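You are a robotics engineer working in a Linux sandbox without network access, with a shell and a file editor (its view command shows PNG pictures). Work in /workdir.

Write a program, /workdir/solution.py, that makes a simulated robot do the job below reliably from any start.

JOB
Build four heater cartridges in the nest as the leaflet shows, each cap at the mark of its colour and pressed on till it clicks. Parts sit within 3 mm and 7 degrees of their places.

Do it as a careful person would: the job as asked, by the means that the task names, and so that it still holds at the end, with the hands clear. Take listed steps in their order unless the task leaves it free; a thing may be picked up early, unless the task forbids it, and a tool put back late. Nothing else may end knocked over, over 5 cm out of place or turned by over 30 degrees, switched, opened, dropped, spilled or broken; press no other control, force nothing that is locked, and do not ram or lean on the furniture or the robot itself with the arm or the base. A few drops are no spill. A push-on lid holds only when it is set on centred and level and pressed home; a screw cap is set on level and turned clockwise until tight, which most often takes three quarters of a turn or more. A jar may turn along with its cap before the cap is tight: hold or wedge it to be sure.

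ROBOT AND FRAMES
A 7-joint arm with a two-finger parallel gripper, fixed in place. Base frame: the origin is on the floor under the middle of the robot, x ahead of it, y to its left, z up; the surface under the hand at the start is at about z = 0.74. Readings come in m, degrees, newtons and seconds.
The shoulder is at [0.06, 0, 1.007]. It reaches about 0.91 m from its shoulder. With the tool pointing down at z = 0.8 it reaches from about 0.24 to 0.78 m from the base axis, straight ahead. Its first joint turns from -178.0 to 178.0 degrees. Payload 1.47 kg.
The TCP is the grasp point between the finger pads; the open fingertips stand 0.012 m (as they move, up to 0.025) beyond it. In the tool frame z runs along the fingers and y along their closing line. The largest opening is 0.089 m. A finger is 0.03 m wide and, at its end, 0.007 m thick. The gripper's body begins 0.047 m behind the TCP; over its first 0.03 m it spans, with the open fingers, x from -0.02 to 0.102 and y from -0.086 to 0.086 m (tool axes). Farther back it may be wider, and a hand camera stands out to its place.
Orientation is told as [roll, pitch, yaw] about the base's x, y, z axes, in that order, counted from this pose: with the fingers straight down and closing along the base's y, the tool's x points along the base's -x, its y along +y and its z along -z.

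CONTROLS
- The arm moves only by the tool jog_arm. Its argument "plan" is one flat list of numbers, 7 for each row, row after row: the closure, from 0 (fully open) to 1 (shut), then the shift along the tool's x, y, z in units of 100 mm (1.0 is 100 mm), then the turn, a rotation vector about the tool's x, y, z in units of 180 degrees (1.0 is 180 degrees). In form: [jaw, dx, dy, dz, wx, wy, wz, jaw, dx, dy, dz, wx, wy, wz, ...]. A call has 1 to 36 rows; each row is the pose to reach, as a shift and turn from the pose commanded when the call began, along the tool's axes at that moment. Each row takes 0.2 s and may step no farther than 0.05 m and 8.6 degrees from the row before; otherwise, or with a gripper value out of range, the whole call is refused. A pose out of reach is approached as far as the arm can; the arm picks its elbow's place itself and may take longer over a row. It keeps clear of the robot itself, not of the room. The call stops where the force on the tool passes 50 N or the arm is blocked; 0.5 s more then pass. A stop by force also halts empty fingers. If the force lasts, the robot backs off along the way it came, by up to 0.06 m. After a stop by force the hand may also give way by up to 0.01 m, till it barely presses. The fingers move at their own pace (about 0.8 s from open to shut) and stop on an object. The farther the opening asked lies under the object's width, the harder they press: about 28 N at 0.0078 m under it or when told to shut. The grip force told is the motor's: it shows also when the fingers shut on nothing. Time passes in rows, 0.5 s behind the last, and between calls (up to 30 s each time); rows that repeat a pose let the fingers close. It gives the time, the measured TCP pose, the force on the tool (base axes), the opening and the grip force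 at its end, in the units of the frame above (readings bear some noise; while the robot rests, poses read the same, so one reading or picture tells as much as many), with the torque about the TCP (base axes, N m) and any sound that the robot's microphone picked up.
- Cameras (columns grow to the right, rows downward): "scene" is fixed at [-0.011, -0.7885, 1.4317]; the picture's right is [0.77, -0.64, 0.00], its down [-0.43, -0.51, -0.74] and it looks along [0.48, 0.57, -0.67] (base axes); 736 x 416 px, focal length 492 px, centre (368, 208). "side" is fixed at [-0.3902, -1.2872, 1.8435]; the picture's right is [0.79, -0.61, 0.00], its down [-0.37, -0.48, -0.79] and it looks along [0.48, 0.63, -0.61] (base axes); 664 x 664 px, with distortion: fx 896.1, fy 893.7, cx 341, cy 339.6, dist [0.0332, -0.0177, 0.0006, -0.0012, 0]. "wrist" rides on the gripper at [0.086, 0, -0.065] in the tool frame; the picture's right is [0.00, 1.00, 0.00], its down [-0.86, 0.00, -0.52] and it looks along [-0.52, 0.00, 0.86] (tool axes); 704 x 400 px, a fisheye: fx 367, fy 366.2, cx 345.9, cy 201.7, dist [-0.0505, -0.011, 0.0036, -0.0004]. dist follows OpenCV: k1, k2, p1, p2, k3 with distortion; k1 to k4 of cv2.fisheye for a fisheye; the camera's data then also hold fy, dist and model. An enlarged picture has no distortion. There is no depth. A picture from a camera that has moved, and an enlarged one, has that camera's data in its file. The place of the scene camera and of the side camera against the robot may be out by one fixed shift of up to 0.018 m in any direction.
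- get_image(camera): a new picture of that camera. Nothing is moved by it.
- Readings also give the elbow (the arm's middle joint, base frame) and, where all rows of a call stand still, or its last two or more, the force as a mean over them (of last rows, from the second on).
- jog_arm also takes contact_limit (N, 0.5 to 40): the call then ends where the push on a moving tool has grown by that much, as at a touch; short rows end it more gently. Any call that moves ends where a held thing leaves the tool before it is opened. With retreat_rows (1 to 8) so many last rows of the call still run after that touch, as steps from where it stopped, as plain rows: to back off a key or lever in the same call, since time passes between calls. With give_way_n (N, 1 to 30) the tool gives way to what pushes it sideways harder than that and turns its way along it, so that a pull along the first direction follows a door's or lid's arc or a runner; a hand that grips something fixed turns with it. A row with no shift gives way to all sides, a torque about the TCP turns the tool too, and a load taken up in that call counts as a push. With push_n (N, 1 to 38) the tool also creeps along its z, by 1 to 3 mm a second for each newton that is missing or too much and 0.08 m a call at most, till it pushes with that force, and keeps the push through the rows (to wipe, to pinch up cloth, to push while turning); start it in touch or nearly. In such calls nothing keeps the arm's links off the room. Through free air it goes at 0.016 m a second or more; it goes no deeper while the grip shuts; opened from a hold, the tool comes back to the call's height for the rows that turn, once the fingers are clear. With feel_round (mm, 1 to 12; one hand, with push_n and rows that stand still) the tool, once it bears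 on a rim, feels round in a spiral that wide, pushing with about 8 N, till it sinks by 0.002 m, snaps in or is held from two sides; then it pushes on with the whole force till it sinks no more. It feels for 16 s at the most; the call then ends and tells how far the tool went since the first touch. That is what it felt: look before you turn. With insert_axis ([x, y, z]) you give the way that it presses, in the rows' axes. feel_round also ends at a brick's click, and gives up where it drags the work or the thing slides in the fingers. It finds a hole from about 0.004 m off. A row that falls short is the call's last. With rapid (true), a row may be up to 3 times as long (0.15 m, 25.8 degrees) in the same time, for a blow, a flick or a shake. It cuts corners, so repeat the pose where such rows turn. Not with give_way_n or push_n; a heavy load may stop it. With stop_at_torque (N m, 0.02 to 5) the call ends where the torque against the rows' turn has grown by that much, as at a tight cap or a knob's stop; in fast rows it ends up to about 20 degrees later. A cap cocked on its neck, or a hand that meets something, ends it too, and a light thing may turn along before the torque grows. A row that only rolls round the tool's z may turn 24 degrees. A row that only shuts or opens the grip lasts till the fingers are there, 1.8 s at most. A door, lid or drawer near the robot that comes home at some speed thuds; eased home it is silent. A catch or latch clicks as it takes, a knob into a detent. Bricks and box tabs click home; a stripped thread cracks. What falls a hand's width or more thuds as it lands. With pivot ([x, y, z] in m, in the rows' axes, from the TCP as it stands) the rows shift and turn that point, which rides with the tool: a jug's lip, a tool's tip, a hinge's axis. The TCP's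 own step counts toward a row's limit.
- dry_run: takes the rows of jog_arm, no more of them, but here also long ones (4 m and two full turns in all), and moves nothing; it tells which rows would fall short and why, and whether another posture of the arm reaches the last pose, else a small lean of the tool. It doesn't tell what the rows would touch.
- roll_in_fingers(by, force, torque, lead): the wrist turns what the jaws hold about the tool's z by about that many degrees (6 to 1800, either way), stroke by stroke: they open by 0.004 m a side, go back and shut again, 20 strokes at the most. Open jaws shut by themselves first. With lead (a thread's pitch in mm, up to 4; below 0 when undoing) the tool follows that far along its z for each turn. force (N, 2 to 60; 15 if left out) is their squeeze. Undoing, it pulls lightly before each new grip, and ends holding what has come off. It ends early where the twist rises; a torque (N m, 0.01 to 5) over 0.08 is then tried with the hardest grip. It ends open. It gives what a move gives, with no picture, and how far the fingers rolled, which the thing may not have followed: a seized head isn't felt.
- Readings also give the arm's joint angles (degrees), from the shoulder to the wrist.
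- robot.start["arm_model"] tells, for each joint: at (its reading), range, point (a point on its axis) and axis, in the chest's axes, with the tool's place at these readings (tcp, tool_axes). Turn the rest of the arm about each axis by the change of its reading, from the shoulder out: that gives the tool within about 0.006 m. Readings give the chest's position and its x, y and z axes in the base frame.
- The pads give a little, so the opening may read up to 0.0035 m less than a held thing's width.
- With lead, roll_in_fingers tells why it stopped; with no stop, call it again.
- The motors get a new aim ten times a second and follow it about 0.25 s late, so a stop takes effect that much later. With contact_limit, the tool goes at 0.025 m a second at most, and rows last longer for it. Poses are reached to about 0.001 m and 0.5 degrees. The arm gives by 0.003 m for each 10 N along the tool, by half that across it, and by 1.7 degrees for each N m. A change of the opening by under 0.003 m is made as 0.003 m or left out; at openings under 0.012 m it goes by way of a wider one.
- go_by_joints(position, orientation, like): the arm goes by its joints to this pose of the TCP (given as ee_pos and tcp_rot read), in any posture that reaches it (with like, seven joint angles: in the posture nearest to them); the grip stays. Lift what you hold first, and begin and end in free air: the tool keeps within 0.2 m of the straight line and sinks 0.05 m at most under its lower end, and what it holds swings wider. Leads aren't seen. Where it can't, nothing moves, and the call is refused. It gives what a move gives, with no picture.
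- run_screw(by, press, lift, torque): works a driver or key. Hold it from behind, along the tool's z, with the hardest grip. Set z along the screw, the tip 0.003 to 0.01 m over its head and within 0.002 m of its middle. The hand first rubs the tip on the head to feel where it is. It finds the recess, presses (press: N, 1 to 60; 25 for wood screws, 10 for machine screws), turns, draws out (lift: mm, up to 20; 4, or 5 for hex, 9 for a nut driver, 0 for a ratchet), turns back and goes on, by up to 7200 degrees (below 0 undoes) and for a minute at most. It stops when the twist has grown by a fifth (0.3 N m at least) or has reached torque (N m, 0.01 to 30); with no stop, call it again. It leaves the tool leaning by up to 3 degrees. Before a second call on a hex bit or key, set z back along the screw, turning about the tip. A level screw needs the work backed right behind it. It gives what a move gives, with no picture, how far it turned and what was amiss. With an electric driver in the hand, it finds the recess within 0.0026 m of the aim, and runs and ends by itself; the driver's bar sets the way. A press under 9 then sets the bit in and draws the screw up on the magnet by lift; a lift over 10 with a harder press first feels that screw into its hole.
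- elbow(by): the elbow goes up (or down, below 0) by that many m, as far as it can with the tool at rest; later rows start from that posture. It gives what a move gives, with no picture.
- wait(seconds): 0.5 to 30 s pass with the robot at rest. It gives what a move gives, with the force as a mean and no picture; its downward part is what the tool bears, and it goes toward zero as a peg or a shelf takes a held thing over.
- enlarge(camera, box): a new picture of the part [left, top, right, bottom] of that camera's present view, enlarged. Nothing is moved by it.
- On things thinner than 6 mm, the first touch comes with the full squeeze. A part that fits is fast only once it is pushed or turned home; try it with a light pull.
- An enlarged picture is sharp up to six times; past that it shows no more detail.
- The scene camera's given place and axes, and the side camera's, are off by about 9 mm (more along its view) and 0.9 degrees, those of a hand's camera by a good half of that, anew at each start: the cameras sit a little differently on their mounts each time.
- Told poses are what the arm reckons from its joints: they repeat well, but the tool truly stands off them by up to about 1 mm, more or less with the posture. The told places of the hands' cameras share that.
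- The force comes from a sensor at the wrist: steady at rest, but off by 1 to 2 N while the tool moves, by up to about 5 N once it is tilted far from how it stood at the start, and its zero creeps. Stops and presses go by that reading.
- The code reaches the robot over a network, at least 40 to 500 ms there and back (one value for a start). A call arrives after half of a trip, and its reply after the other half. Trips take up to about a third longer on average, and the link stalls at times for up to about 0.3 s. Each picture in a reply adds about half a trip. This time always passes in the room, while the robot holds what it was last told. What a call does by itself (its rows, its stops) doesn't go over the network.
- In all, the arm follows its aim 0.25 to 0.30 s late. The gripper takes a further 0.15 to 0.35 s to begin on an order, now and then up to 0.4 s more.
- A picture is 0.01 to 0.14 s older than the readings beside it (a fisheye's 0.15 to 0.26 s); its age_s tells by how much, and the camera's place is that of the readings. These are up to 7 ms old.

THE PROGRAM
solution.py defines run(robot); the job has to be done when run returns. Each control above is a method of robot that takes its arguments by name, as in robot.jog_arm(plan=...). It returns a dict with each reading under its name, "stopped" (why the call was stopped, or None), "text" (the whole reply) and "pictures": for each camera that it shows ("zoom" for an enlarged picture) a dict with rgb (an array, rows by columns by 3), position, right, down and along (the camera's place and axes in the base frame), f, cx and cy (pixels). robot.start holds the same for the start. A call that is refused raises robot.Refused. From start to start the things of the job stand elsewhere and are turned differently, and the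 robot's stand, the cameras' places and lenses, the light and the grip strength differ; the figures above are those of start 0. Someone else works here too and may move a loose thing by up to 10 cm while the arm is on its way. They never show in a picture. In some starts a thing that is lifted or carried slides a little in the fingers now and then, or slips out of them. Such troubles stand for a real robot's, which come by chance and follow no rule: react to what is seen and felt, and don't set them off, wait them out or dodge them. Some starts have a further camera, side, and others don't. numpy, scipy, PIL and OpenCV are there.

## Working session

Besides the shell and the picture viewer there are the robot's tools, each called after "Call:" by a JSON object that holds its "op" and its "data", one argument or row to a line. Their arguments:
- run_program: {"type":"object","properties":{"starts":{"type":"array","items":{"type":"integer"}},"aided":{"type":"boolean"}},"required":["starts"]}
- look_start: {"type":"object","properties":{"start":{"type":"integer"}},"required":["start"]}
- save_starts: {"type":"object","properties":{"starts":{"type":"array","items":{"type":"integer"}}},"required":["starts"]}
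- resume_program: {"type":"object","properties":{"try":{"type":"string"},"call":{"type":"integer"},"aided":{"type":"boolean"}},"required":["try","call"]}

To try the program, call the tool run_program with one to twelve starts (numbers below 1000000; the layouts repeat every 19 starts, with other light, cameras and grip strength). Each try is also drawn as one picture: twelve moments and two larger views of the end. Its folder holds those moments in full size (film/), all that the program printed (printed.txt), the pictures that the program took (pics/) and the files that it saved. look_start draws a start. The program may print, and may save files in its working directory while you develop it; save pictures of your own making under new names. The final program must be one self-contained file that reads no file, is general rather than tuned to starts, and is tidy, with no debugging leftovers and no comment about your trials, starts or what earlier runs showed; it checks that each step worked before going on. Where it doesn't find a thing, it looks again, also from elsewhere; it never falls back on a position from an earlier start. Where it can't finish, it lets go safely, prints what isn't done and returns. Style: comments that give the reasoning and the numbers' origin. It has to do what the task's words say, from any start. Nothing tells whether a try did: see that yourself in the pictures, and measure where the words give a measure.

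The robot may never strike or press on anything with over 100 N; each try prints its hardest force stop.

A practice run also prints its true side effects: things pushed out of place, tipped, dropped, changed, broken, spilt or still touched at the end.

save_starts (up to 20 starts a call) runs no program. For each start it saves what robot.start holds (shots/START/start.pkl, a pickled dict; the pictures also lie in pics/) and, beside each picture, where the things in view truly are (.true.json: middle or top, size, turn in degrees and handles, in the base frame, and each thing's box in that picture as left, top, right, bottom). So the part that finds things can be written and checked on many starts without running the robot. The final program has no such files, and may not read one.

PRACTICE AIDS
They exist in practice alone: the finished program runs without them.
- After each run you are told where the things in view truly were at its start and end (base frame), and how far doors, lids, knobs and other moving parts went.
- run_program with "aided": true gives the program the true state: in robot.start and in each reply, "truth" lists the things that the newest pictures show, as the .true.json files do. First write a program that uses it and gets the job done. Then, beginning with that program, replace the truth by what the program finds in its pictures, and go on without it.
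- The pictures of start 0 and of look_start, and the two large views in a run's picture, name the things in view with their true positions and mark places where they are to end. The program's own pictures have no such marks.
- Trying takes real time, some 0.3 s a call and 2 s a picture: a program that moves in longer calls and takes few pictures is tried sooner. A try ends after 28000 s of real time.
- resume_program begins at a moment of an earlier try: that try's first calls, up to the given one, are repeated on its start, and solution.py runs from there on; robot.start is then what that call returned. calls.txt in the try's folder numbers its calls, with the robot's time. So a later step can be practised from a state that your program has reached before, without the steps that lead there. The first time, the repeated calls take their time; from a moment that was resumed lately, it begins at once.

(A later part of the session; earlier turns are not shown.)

```bash
cd /workdir && cat build.sh && wc -l dev/*.py && cat dev/p1_parts.py dev/p2_arm.py
```

```text
#!/bin/bash
# build.sh: development build; build.sh final: without the development lines
cd /workdir
if [ "$1" = final ]; then cat dev/p[0-9]_*.py | grep -v '#DEV$' > solution.py; else cat dev/p[0-9]_*.py dev/debug.py > solution.py; fi
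python3 -c "import ast;ast.parse(open('solution.py').read())" && wc -l solution.py
    80 dev/base0.py
    40 dev/cal0.py
    58 dev/debug.py
    14 dev/e1.py
    19 dev/e2.py
    35 dev/e3.py
    32 dev/e4.py
    30 dev/e5.py
    28 dev/e6.py
    46 dev/geo.py
     9 dev/geo2.py
    18 dev/lab.py
    14 dev/mont.py
   130 dev/p1_parts.py
   169 dev/p2_arm.py
   222 dev/p3_view.py
   102 dev/p4_nest.py
   158 dev/p5_bench.py
   221 dev/p6_plan.py
   408 dev/p7_build.py
    31 dev/t1.py
    34 dev/t2.py
    21 dev/t3.py
    17 dev/t4.py
    18 dev/t5.py
    16 dev/t6.py
  1970 total
"""Builds four heater cartridges in the nest, in the leaflet's order: shells,
wicks, heater units, brass contacts, caps.

All seeing is done with the wrist camera. It is first calibrated on the nest's
colour marks; after that every part is found by fitting its known outline to
the edges in a picture: where it lies, again in the fingers, and once more in
its place. Lengths are in m and angles in degrees unless a name says otherwise.
"""
import itertools
from dataclasses import dataclass, replace
from functools import lru_cache

import cv2
import numpy as np
from scipy import ndimage
from scipy.optimize import least_squares
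from scipy.spatial.transform import Rotation

MM = 0.001
X, Y, UP = np.eye(3)

# ---------------------------------------------------------------------------
# The things of the job. Sizes were measured in calibrated, enlarged pictures.
# ---------------------------------------------------------------------------
BENCH = 0.74                   # as the task tells it; the calibration measures it anew
NEST_HEIGHT = 30 * MM          # the nest's top over the bench
MARK_RISE = 0.6 * MM           # the colour marks are stuck on top of that
MARK_SIDES = np.array([15, 33]) * MM
MARK_AREA = MARK_SIDES.prod()
PITCH = 58 * MM                # from bore to bore
BORE_BEHIND_MARK = 30 * MM
NEST_HALF_LENGTH = 120 * MM
NEST_TABS = 9 * MM             # the height of the screwed-down tabs at its ends
NEST_FRONT, NEST_BACK = -42 * MM, 30 * MM      # its long sides, from the bores
TRAY_FLOOR, TRAY_RIM = 4 * MM, 16 * MM
HUES = {"red": 0, "yellow": 23, "green": 65, "blue": 112}    # OpenCV's 0..180


@dataclass(frozen=True)
class Shape:
    """A turned part. Its sizes are in mm along the axis, from its lower end."""
    name: str
    rings: tuple        # (place, radius) of each circular edge
    barrels: tuple      # (from, to, radius) of each cylinder
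    mark: float         # the place on the axis that stands for the part's position
    seat: float         # how high the mark is over the nest's top when built in
    grip: tuple         # the place that the fingers take, how far they reach past it, its width
    squeeze: float      # how far under that width they are told to close
    rise: float = 90    # the axis's elevation when the part lies ready

    @property
    def below(self):
        """From the mark down to the lower end."""
        return self.mark * MM

    @property
    def radius(self):
        return max(barrel[2] for barrel in self.barrels) * MM

    def over_lowest(self, rise):
        """How high the mark is over the lowest point, with the axis at this elevation."""
        sin, cos = np.sin(np.radians(rise)), np.cos(np.radians(rise))
        return MM * max(radius * cos + (self.mark - place) * sin
                        for *ends, radius in self.barrels for place in ends)

    def spine(self, p, axis):
        """Points 2 mm apart along the axis, and the part's radius at each."""
        places = [(place, radius) for low, high, radius in self.barrels
                  for place in np.linspace(low, high, int((high - low) / 2) + 2)]
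        places, radii = np.array(places).T * MM
        return p + np.outer(places - self.below, axis), radii


# 8 mm under the width is the full grip. The wick is soft, about 3 N for each mm.
SHELL = Shape("shell", rings=((62, 14.5), (62, 13.5), (0.4, 14.6)), barrels=((0, 62, 14.5),),
              mark=62, seat=38, grip=(53, 9, 29), squeeze=8)
WICK = Shape("wick", rings=((44, 11.2), (43, 12.2), (44, 5.0), (42.8, 3.8), (1, 12.3)),
             barrels=((0, 43, 12.2),), mark=44, seat=22, grip=(37, 8, 24.4), squeeze=3)
UNIT = Shape("unit", rings=((61.7, 11.7), (60.9, 12.5), (53.8, 12.5), (11, 3.05), (61.7, 3.2), (82.7, 0.8)),
             barrels=((3, 11, 1.6), (11, 42, 3.25), (53.8, 60.9, 12.5), (61.7, 82.3, 0.9)),
             mark=57.3, seat=36.6, grip=(57.3, 9, 25), squeeze=8, rise=12.3)
CONTACT = Shape("contact", rings=((12, 5.55), (10.8, 6.5), (12, 1.15), (2.4, 10), (0.2, 10.1)),
                barrels=((0, 2.4, 10), (2.4, 10.8, 6.45)), mark=12, seat=53, grip=(8.5, 3.7, 13), squeeze=8)
CAP = Shape("cap", rings=((17, 15.3), (15.6, 16.7), (17, 7.1), (0.2, 16.8)), barrels=((0, 15.6, 16.7),),
            mark=17, seat=47, grip=(10.5, 6.5, 33.4), squeeze=8)
STEPS = (SHELL, WICK, UNIT, CONTACT, CAP)
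BORE = Shape("bore", rings=((0, 16.2),), barrels=((-2, 0, 16.2),), mark=0, seat=0, grip=(), squeeze=0)
WIRE_END = 28 * MM              # from a unit's mark to the tip of its wire
WIRE_TOP = UNIT.seat * MM + WIRE_END
CAP_PROUD = 5 * MM              # the most that a cap stands over its seat before it is pressed


class Trouble(Exception):
    """A step did not work out; the message says what was seen or felt."""


class GiveUp(Exception):
    """The job can't be finished; the message says why."""


def unit_vector(v):
    return v / np.maximum(np.linalg.norm(v, axis=-1, keepdims=True), 1e-12)


def turn(axis, degrees):
    return Rotation.from_rotvec(unit_vector(np.asarray(axis, float)) * np.radians(degrees)).as_matrix()


def heading(degrees, rise=0.0):
    """The direction with this azimuth and elevation."""
    a, e = np.radians(degrees), np.radians(rise)
    return np.array([np.cos(a) * np.cos(e), np.sin(a) * np.cos(e), np.sin(e)])


def azimuth(v):
    return np.degrees(np.arctan2(v[1], v[0]))


def angle_between(a, b):
    return np.degrees(np.arccos(np.clip(unit_vector(a) @ unit_vector(b), -1, 1)))


def at_height(p, z):
    return np.array([p[0], p[1], z])


def apart(a, b):
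    """Distance as seen from above."""
    return np.linalg.norm((np.asarray(a) - b)[..., :2], axis=-1)


# ---------------------------------------------------------------------------
# The arm and its gripper
# ---------------------------------------------------------------------------
FULL_OPENING = 89 * MM
FINGER_HALF_WIDTH = 15 * MM
FINGERS_DOWN = np.diag([-1.0, 1, -1])      # the tool's axes at roll, pitch and yaw 0


def fingertip(gap):
    """How far the fingertips stand beyond the TCP: they swing on 55 mm links
    (fitted to touches of the bench at five openings)."""
    return 25.1 * MM - 55 * MM + np.sqrt((55 * MM) ** 2 - (gap / 2 - 9.5 * MM) ** 2)


def finger_boxes(gap):
    """Corners, in the tool frame, of each finger's 7 mm blade and the thicker part behind it."""
    tip, boxes = fingertip(gap), []
    for thickness, front, back in ((7 * MM, 0, 22 * MM), (16 * MM, 22 * MM, 75 * MM)):
        for inner in (gap / 2, -gap / 2 - thickness):
            boxes.append((np.array([-FINGER_HALF_WIDTH, inner, tip - back]),
                          np.array([FINGER_HALF_WIDTH, inner + thickness, tip - front])))
    return boxes



def hand_facing(camera_azimuth, lean=0.0):
    """The tool's axes with the fingers down, or leaning toward the camera's side."""
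    return turn(UP, camera_azimuth) @ turn(Y, -lean) @ np.diag([1.0, -1, -1])


class Kinematics:
    """The arm's model, worked for many poses at once."""

    def __init__(self, start):
        model = start["arm_model"]
        chest, origin = np.array(start["chest axes"]).T, np.array(start["chest position"])
        self.at, self.limits = np.radians(model["at"]), np.radians(model["range"])
        self.points = np.array(model["point"]) @ chest.T + origin
        self.axes = unit_vector(np.array(model["axis"]) @ chest.T)
        self.tcp = chest @ model["tcp"] + origin
        self.tool = Rotation.from_matrix(chest @ np.array(model["tool_axes"]).T).as_matrix()
        self.shoulder = self.points[1]
        bends = np.outer(np.linspace(0, 1, 50), np.eye(7)[3])
        self.span = np.linalg.norm(self.forward(bends)[2][:, 5] - self.shoulder, axis=1).max()

    def forward(self, q):
        """The tool's places and axes, and each joint's point and axis."""
        R, shift = np.tile(np.eye(3), (len(q), 1, 1)), np.zeros((len(q), 3))
        points, axes = [], []
        for i, (point, axis) in enumerate(zip(self.points, self.axes)):
            points.append(R @ point + shift)
            axes.append(R @ axis)
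            R = R @ Rotation.from_rotvec(np.outer(q[:, i] - self.at[i], axis)).as_matrix()
            shift = points[-1] - R @ point
        return R @ self.tcp + shift, R @ self.tool, np.stack(points, 1), np.stack(axes, 1)

    def solve(self, p, R):
        """For each pose the easiest joint angles with the elbow up, their strain
        (inf: out of reach) and the wrist's place."""
        postures = [self.descend(p, R, wrist_bend) for wrist_bend in (1.0, -0.8)]
        q, strain, wrist = (np.array(values) for values in zip(*postures))
        easier = np.argmin(strain, axis=0), np.arange(len(p))
        return q[easier], strain[easier], wrist[easier]

    def descend(self, p, R, wrist_bend):
        """Damped least squares from the posture that faces each pose."""
        outward = np.arctan2(*(p - self.shoulder)[:, 1::-1].T)
        facing = np.arctan2(-R[:, 0, 1], R[:, 1, 1]) + np.pi
        q = np.tile([0, 0.3, 0, 1.8, 0, wrist_bend, 0], (len(p), 1))
        q[:, 0], q[:, 6] = outward, ((outward - facing + np.pi) % (2 * np.pi) - np.pi) * (wrist_bend > 0)
        low, high = self.limits.T + np.radians([[6], [-6]])
        for step in range(36):
            now_p, now_R, points, axes = self.forward(q)
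            # 0.3 m of miss counts like one radian.
            miss = np.c_[p - now_p, 0.3 * Rotation.from_matrix(R @ now_R.transpose(0, 2, 1)).as_rotvec()]
            J = np.concatenate([np.cross(axes, now_p[:, None] - points), 0.3 * axes], 2)
            elbow_up = np.diag(np.eye(7)[2]) * (2e-3 if step < 28 else 0)
            change = np.linalg.solve(J @ J.transpose(0, 2, 1) + elbow_up + 3e-4 * np.eye(7),
                                     J @ miss[..., None] - (q @ elbow_up)[..., None])[..., 0]
            change *= 0.4 / np.maximum(np.abs(change).max(1, keepdims=True), 0.4)
            q = np.clip(q + change, low, high)
        wrist = points[:, 5]
        slack = self.span - np.linalg.norm(wrist - self.shoulder, axis=1)
        from_column = apart(wrist, self.shoulder)
        strain = (0.12 * (q[:, [2, 4, 6]] ** 2).sum(1) + 0.5 * (q[:, 5] < 0)
                  + 3 * np.maximum(0, 0.4 - np.minimum(q - low, high - q)).sum(1)
                  + 30 * np.maximum(0, 0.05 - slack) + 20 * np.maximum(0, 0.25 - from_column))
        # The model is good to 6 mm; wrist and column are each about 65 mm in radius.
        reached = (np.linalg.norm(miss, axis=1) < 2 * MM) & (slack > 4 * MM) & (from_column > 0.18)
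        return q, np.where(reached, strain, np.inf), wrist


class Arm:
    """Moves by absolute poses, counted in the frame that the wrist camera is told in."""
    ROW_SHIFT, ROW_TURN, ROWS = 45 * MM, 8.0, 32      # a little under jog_arm's limits

    def __init__(self, robot):
        self.robot, self.model = robot, Kinematics(robot.start)
        self.reading_offset = np.zeros(3)
        self.sounds = []
        self.read(robot.start)
        self.opening = self.gap

    def read(self, reply):
        self.p = np.array(reply["ee_pos"]) - self.reading_offset
        self.R = Rotation.from_euler("xyz", reply["tcp_rot"], degrees=True).as_matrix() @ FINGERS_DOWN
        self.joints = np.radians(reply["joint angles"])
        self.force = np.array(reply.get("mean force", reply["force"]))
        self.gap, self.grip_force = reply["finger_gap"], reply["grasp_force"]
        if reply.get("heard"):
            self.sounds.append(str(reply["heard"]))
        return reply["stopped"]

    def agree_with(self, view):
        """The TCP reading and the camera's told place differ by up to 1 mm; aiming goes by the camera."""
        self.reading_offset += self.p - view.tool_p
        self.p, self.R = view.tool_p, view.tool_R

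    def rows(self, poses):
        jaw = np.clip(1 - self.opening / FULL_OPENING, 0, 1)
        return [float(x) for p, R in poses for x in
                (jaw, *((p - self.p) @ self.R / 0.1), *(Rotation.from_matrix(self.R.T @ R).as_rotvec() / np.pi))]

    def line(self, p, R, start):
        """Poses one row apart on the straight way from start to a pose."""
        from_p, from_R = start
        twist = Rotation.from_matrix(from_R.T @ R).as_rotvec()
        count = 1 + int(max(np.linalg.norm(p - from_p) / self.ROW_SHIFT,
                            np.degrees(np.linalg.norm(twist)) / self.ROW_TURN))
        return [(from_p + t * (p - from_p), from_R @ Rotation.from_rotvec(t * twist).as_matrix())
                for t in np.arange(1, count + 1) / count]

    def follow(self, corners, **options):
        """Runs straight from pose to pose; gives the reason if the move was stopped."""
        poses = [(self.p, self.R)]
        for corner in corners:
            poses += self.line(*corner, start=poses[-1])
        for first in range(1, len(poses), self.ROWS):
            some = poses[first:first + self.ROWS]
            if len(self.line(*some[0], start=(self.p, self.R))) > 1:
                return "the arm fell short"
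            # The last row is repeated, so that the arm has settled for a picture.
            stopped = self.read(self.robot.jog_arm(plan=self.rows(some + some[-1:]), **options))
            if stopped:
                return stopped
        return None

    def move(self, p, R=None, **options):
        return self.follow([(p, self.R if R is None else R)], **options)

    def set_opening(self, opening):
        self.opening = opening
        self.read(self.robot.jog_arm(plan=self.rows([(self.p, self.R)] * 3)))

    def joint_path(self, q, count=14):
        """The tool's places and axes while the joints run evenly to these angles."""
        return self.model.forward(self.joints + np.linspace(0, 1, count)[1:, None] * (q - self.joints))[:2]

    def swing(self, p, R, q):
        """Goes through free air into the posture q. Rows alone would let the elbow wander off."""
        angles = Rotation.from_matrix(R @ FINGERS_DOWN).as_euler("xyz", degrees=True)
        try:
            return self.read(self.robot.go_by_joints(position=(p + self.reading_offset).tolist(),
                                                     orientation=angles.tolist(), like=np.degrees(q).tolist()))
        except self.robot.Refused:
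            # Straight across instead, turning as the joints would so that none runs into its stop.
            turns = self.joint_path(q)[1]
            return self.follow(zip(np.linspace(self.p, p, len(turns) + 1)[1:], [*turns[:-1], R]))
```

```bash
cd /workdir && cat dev/p3_view.py dev/p4_nest.py
```

```text
# ---------------------------------------------------------------------------
# Pictures, and the fit of a part's outline to their edges
# ---------------------------------------------------------------------------
# The wrist camera's told mount in the tool frame (columns: right, down, along).
CAMERA_AT = np.array([0.0863, 0.0, -0.0649])
CAMERA_AXES = np.array([[0, 1, 0], [-0.8557, 0, -0.5176], [-0.5176, 0, 0.8557]]).T


class View:
    """A wrist picture, with the camera's place corrected by the calibration."""

    def __init__(self, picture, mount_error, gap):
        self.picture, self.rgb, self.gap = picture, picture.get("rgb"), gap
        told = np.array([picture["right"], picture["down"], picture["along"]]).T
        self.tool_R = Rotation.from_matrix(told @ CAMERA_AXES.T).as_matrix()
        self.tool_p = np.array(picture["position"]) - self.tool_R @ CAMERA_AT
        self.edge_maps = {}
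        self.correct(mount_error)

    def correct(self, mount_error):
        self.eye = self.tool_p + self.tool_R @ (CAMERA_AT + mount_error[:3])
        self.axes = self.tool_R @ Rotation.from_rotvec(mount_error[3:]).as_matrix() @ CAMERA_AXES

    def project(self, points):
        """Columns and rows of points, with pixel centres at whole numbers."""
        pic = self.picture
        x, y, z = np.moveaxis((points - self.eye) @ self.axes, -1, 0)
        if pic.get("model") == "fisheye":
            r = np.hypot(x, y) + 1e-12
            t = np.arctan2(r, z)
            scale = t * np.polyval([*pic["dist"][::-1], 1], np.minimum(t, 1.3) ** 2) / r
        else:
            scale = 1 / np.maximum(z, 1e-3)
        return np.stack([pic["cx"] - 0.5 + pic["f"] * scale * x,
                         pic["cy"] - 0.5 + pic.get("fy", pic["f"]) * scale * y], -1)

    def pixels_per_m(self, point):
        across = unit_vector(np.cross(point - self.eye, self.axes[:, 1])) * MM
        return np.linalg.norm(self.project(point + across) - self.project(point)) / MM

    def sample(self, points, image=None):
        """The picture's values where the points (rows by columns by 3) show."""
        uv = self.project(points).astype(np.float32)
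        return cv2.remap(self.rgb if image is None else image, uv[..., 0], uv[..., 1], cv2.INTER_LINEAR)

    def shows(self, points):
        """Whether points lie in the picture and are not behind a finger."""
        uv = self.project(points)
        rows, columns = self.rgb.shape[:2]
        seen = np.all((uv > 2) & (uv < [columns - 3, rows - 3]), axis=-1)
        # The fisheye's image circle ends about 60 degrees off its axis.
        seen &= unit_vector(points - self.eye) @ self.axes[:, 2] > np.cos(np.radians(57))
        start = (self.eye - self.tool_p) @ self.tool_R
        ray = (points - self.eye) @ self.tool_R + 1e-12
        for low, high in finger_boxes(self.gap):
            a, b = (low - start) / ray, (high - start) / ray
            enter, leave = np.minimum(a, b).max(-1), np.maximum(a, b).min(-1)
            seen &= ~((enter < leave) & (enter < 1) & (leave > 0))
        return seen

    def edges(self, blur):
        """Edge directions as (cos, sin) of the doubled angle, spread over blur pixels.

        Thinned edges count alike whatever their contrast, so that light and
        shadow don't matter; clutter of mixed directions sums to nothing.
        """
        if "thin" not in self.edge_maps:
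            # The square root lifts what lies in the hand's shadow.
            image = cv2.GaussianBlur(np.sqrt(self.rgb.astype(np.float32) + 4), (0, 0), 1.0)
            gx, gy = (cv2.Sobel(image, cv2.CV_32F, *order) for order in ((1, 0), (0, 1)))
            xx, yy, xy = (gx * gx).sum(2), (gy * gy).sum(2), (gx * gy).sum(2)
            direction = np.dstack([xx - yy, 2 * xy])
            strength = np.sqrt(np.linalg.norm(direction, axis=2))
            normal = 0.5 * np.arctan2(2 * xy, xx - yy)
            rows, columns = np.indices(strength.shape, np.float32)
            ridge = np.ones(strength.shape, bool)
            for side in (-1, 1):
                ridge &= strength >= cv2.remap(strength, columns + side * np.cos(normal),
                                               rows + side * np.sin(normal), cv2.INTER_LINEAR)
            grain = np.median(strength) + 0.02
            weight = ridge * np.clip((strength / grain - 2) / 4, 0, 1)
            self.edge_maps["thin"] = (unit_vector(direction) * weight[..., None]).astype(np.float32)
        step = max(0, round(2 * np.log2(blur)))
        if step not in self.edge_maps:
            sigma = 2 ** (step / 2)
            self.edge_maps[step] = cv2.GaussianBlur(self.edge_maps["thin"], (0, 0), sigma) * (2.5 * sigma)
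        return self.edge_maps[step]

    def busy(self):
        """How much edge there is round each pixel that does not run in one direction."""
        if "busy" not in self.edge_maps:
            self.edges(1)
            thin = self.edge_maps["thin"]
            self.edge_maps["busy"] = (cv2.GaussianBlur(np.linalg.norm(thin, axis=2), (0, 0), 8)
                                      - np.linalg.norm(cv2.GaussianBlur(thin, (0, 0), 8), axis=2))
        return self.edge_maps["busy"]


class Outline:
    """The edges that a shape shows in one view when it is near a given pose."""

    def __init__(self, shape, view, p, axis, spacing):
        self.view = view
        frame = self.frames(p[None], axis[None])[0]
        eye = frame @ (view.eye - p) / MM + [0, 0, shape.mark]
        points, tangents = [], []
        for place, radius in shape.rings:
            a = np.linspace(0, 2 * np.pi, max(12, int(2 * np.pi * radius * MM / spacing)), endpoint=False)
            points.append(np.c_[radius * np.cos(a), radius * np.sin(a), 0 * a + place])
            tangents.append(np.c_[-np.sin(a), np.cos(a), 0 * a])
        for low, high, radius in shape.barrels:
            if eye[0] > 1.5 * radius:
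                cos = radius / eye[0]
                length = (high - low) * MM * eye[0] / np.linalg.norm(eye - [0, 0, high])
                s = np.linspace(low, high, int(length / spacing) + 3)[1:-1]
                for sin in (np.sqrt(1 - cos ** 2), -np.sqrt(1 - cos ** 2)):
                    points.append(np.c_[0 * s + radius * cos, 0 * s + radius * sin, s])
                    tangents.append(np.tile(UP, (len(s), 1)))
        points, tangents = np.vstack(points), np.vstack(tangents)
        open_to_view = ~self.hidden(shape, points, eye)
        local = (points[open_to_view] - [0, 0, shape.mark]) * MM
        world = p + local @ frame
        seen = view.shows(world)
        self.share = seen.mean() if seen.size else 0
        self.local = local[seen]
        along = view.project(world[seen] + 0.1 * MM * tangents[open_to_view][seen] @ frame) \
            - view.project(world[seen])
        doubled = 2 * np.arctan2(along[:, 1], along[:, 0]) + np.pi
        self.normals = np.c_[np.cos(doubled), np.sin(doubled)].astype(np.float32)
        self.scale = view.pixels_per_m(p)

    @staticmethod
    def hidden(shape, points, eye):
        """Whether the part's own barrels stand between these points and the eye."""
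        ray = eye - points
        ray[:, 2] += 1e-9
        nearest = -(points[:, :2] * ray[:, :2]).sum(1) / ((ray[:, :2] ** 2).sum(1) + 1e-9)
        hidden = np.zeros(len(points), bool)
        for low, high, radius in shape.barrels:
            # Shrunk a little, so that a barrel doesn't hide the edges on its own skin.
            ends = (np.array([[low + 0.5], [high - 0.5]]) - points[:, 2]) / ray[:, 2]
            first, last = np.maximum(ends.min(0), 0), ends.max(0)
            t = np.clip(nearest, first, np.maximum(first, last))
            off_axis = np.linalg.norm(points[:, :2] + t[:, None] * ray[:, :2], axis=1)
            hidden |= (first < last) & (off_axis < radius - 0.2)
        return hidden

    def frames(self, p, axis):
        """Rows: toward the eye, sideways, along the axis."""
        side = unit_vector(np.cross(axis, self.view.eye - p + 1e-9))
        return np.stack(np.broadcast_arrays(np.cross(side, axis), side, axis), 1)

    def match(self, p, axis, blur):
        """For each pose, the share of the outline that lies on an edge running its way."""
        if self.share < 0.35:
            return np.zeros(len(p))
        points = p[:, None] + self.local @ self.frames(p, axis)
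        found = self.view.sample(points, self.view.edges(blur * self.scale))
        return np.clip((found * self.normals).sum(2), -0.3, 1).mean(1)


@dataclass
class Pose:
    """Where a part's mark is, which way its top points, and how well that fits."""
    p: np.ndarray
    axis: np.ndarray
    fit: float = 0.0


def refine(shape, views, pose, shifts, tips=(), reach=1.5 * MM):
    """The best pose near this one, free to shift along and to tip toward the given directions.

    A random search that narrows from reach down to the picture's sharpness.
    """
    random = np.random.default_rng(0)
    p, axis = pose.p, pose.axis
    lever = max(shape.below / 2, shape.radius)
    moves = np.array([np.r_[d, 0, 0, 0] for d in shifts] + [np.r_[0, 0, 0, d] / lever for d in tips])
    spread = np.eye(len(moves)) * reach ** 2
    finest = max(0.12 * MM, 0.7 / views[0].pixels_per_m(p))
    for blur in np.geomspace(max(reach / 2, finest), finest, 2 + int(np.log2(max(reach / finest / 3, 1)))):
        outlines = [Outline(shape, view, p, axis, max(2 * blur, 0.8 * MM)) for view in views]
        for _ in range(4):
            draws = random.multivariate_normal(np.zeros(len(moves)), spread, 60 * len(moves))
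            draws[0] = 0
            steps = draws @ moves
            ps, axes = p + steps[:, :3], unit_vector(axis + steps[:, 3:])
            scores = np.mean([outline.match(ps, axes, blur) for outline in outlines], axis=0)
            best = np.argsort(-scores)[:len(draws) // 10]
            p, axis = ps[best[:4]].mean(0), unit_vector(axes[best[:4]].mean(0))
            spread = 0.3 * spread + 0.7 * (draws[best].T @ draws[best]) / len(best) \
                + np.eye(len(moves)) * (blur / 8) ** 2
    fits = [outline.match(p[None], axis[None], 0.2 * MM)[0] for outline in outlines]
    return Pose(p, axis, float(np.mean(fits)))


def search(shape, views, guesses, shifts, reach, step=1.0 * MM, keep=3):
    """The few best poses on a grid of shifts round each guess, for refine to start from."""
    ticks = np.arange(-int(reach / step), int(reach / step) + 1) * step
    grid = np.stack(np.meshgrid(*[ticks] * len(shifts)), -1).reshape(-1, len(shifts))
    grid = grid[np.linalg.norm(grid, axis=1) <= reach * 1.01] @ np.array(shifts)
    found = []
    for guess in guesses:
        outlines = [Outline(shape, view, guess.p, guess.axis, max(1.2 * step, 2 * MM)) for view in views]
        scores = np.mean([outline.match(guess.p + grid, guess.axis[None], 0.6 * step) for outline in outlines], 0)
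        for _ in range(keep):
            i = np.argmax(scores)
            found.append(Pose(guess.p + grid[i], guess.axis, scores[i]))
            scores[np.linalg.norm(grid - grid[i], axis=1) < 2.5 * step] = -1
    return sorted(found, key=lambda pose: -pose.fit)[:keep]


def across(axis):
    """Two directions square to the axis, the first of them level."""
    level = unit_vector(np.cross(axis, UP)) if abs(axis[2]) < 0.999 else X
    return level, np.cross(axis, level)


def best_fit(shape, views, starts, shifts=(X, Y, UP), tipping=True, reach=1.5 * MM):
    return max((refine(shape, views, start, shifts, across(start.axis) if tipping else (), reach)
                for start in starts), key=lambda pose: pose.fit)


# ---------------------------------------------------------------------------
# The nest's colour marks, and the calibration of the camera on them
# ---------------------------------------------------------------------------
class Nest:
    """The nest, from the middle of its row of bores: back leads away from the robot, along to the right."""

    def __init__(self, middle, back, colours):
        self.middle, self.back, self.along = middle, back, np.cross(back, UP)
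        self.bench = middle[2] - NEST_HEIGHT
        self.bores = {colour: middle + (i - 1.5) * PITCH * self.along for i, colour in enumerate(colours)}
        self.marks = {colour: bore - BORE_BEHIND_MARK * back + MARK_RISE * UP
                      for colour, bore in self.bores.items()}

    def point(self, along, back, height):
        return at_height(self.middle + along * self.along + back * self.back, self.bench + height)


def level_grid(centre, along, half_sizes, cell):
    """Points on a level rectangle: columns run along the given direction, rows to its left."""
    u, v = (np.arange(-half, half, cell) for half in half_sizes)
    return centre + u[None, :, None] * along + v[:, None, None] * np.cross(UP, along)


def hue_distance(hue, colour):
    return np.abs((hue.astype(int) - HUES[colour] + 90) % 180 - 90)


def colour_patches(view, grid, colour):
    """The middles of patches that have this colour and a mark's size."""
    cell = np.linalg.norm(grid[0, 1] - grid[0, 0])
    image = view.sample(grid)
    hue, saturation, _ = cv2.split(cv2.cvtColor(cv2.GaussianBlur(image, (0, 0), 1), cv2.COLOR_RGB2HSV))
    found = []
    # Exposure decides how saturated a mark looks, so several levels are tried.
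    for level in (140, 110, 80, 55):
        mask = (hue_distance(hue, colour) < 20) & (saturation > level)
        count, labels, stats, _ = cv2.connectedComponentsWithStats(mask.astype(np.uint8))
        for i in np.flatnonzero(np.abs(stats[:, 4] * cell ** 2 / MARK_AREA - 1) < 0.35):
            patch = labels == i
            sides = np.sqrt(12 * np.linalg.eigvalsh(np.cov(grid[patch][:, :2].T)))
            middle = grid[patch].mean(0)
            if (np.all(np.abs(sides - MARK_SIDES) < 4.5 * MM) and view.shows(grid[patch]).all()
                    and all(apart(middle, other) > 10 * MM for other in found)):
                found.append(middle)
    return found


def find_nest(view):
    """The nest, roughly, if the view shows the four marks in a row at the bores' pitch."""
    grid = level_grid(at_height(view.eye, BENCH + NEST_HEIGHT), X, (0.45, 0.45), 1 * MM)
    patches = [colour_patches(view, grid, colour) for colour in HUES]
    for four in itertools.product(*patches):
        marks, middle = dict(zip(HUES, four)), np.mean(four, axis=0)
        back = unit_vector(np.cross(UP, np.linalg.svd(four - middle)[2][0]))
        back *= np.sign(back @ middle)
        colours = sorted(marks, key=lambda colour: marks[colour] @ np.cross(back, UP))
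        nest = Nest(middle + BORE_BEHIND_MARK * back, back, colours)
        if all(apart(marks[colour], nest.marks[colour]) < 7 * MM for colour in marks):
            return nest
    return None


def mark_pixel(view, guess, along, colour):
    """Where a mark's middle is in the picture, to a fraction of a pixel."""
    near = colour_patches(view, level_grid(guess, along, (50 * MM, 40 * MM), 0.5 * MM), colour)
    if not near:
        return None
    grid = level_grid(near[0], along, MARK_SIDES[::-1] / 2 + 4 * MM, 0.25 * MM)
    image = view.sample(grid).astype(float)
    chroma = image - image.mean(2, keepdims=True)
    inside = np.median(chroma[32:-32, 32:-32], axis=(0, 1))
    around = np.median(np.r_[chroma[0], chroma[-1], chroma[:, 0], chroma[:, -1]], axis=0)
    share = (chroma - around) @ (inside - around) / np.sum((inside - around) ** 2)
    weight = np.clip(2 * share - 0.5, 0, 1)[..., None]
    return view.project((grid * weight).sum((0, 1)) / weight.sum())


def calibrate(views, nest):
    """The camera's mount error and the nest's place that agree best with the marks in all views."""
    mount_error = np.zeros(6)
    for _ in range(3):
        seen = [(view, colour, mark_pixel(view, place, nest.along, colour))
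                for view in views for colour, place in nest.marks.items()]
        seen = [sighting for sighting in seen if sighting[2] is not None]
        if len(seen) < 24:
            raise Trouble("the nest's marks show in too few pictures to calibrate the camera")

        def misses(x):
            for view in views:
                view.correct(x[:6])
            marks = Nest(x[6:9], heading(np.degrees(x[9])), list(nest.marks)).marks
            return np.concatenate([view.project(marks[colour]) - pixel for view, colour, pixel in seen])

        start = np.r_[mount_error, nest.middle, np.radians(azimuth(nest.back))]
        x = least_squares(misses, start, loss="soft_l1", f_scale=0.4, x_scale=MM).x
        scatter = np.median(np.abs(misses(x)))
        mount_error, nest = x[:6], Nest(x[6:9], heading(np.degrees(x[9])), list(nest.marks))
    if scatter > 1.0:
        raise Trouble(f"the camera's calibration leaves {scatter:.1f} pixels of scatter")
    return mount_error, nest
```

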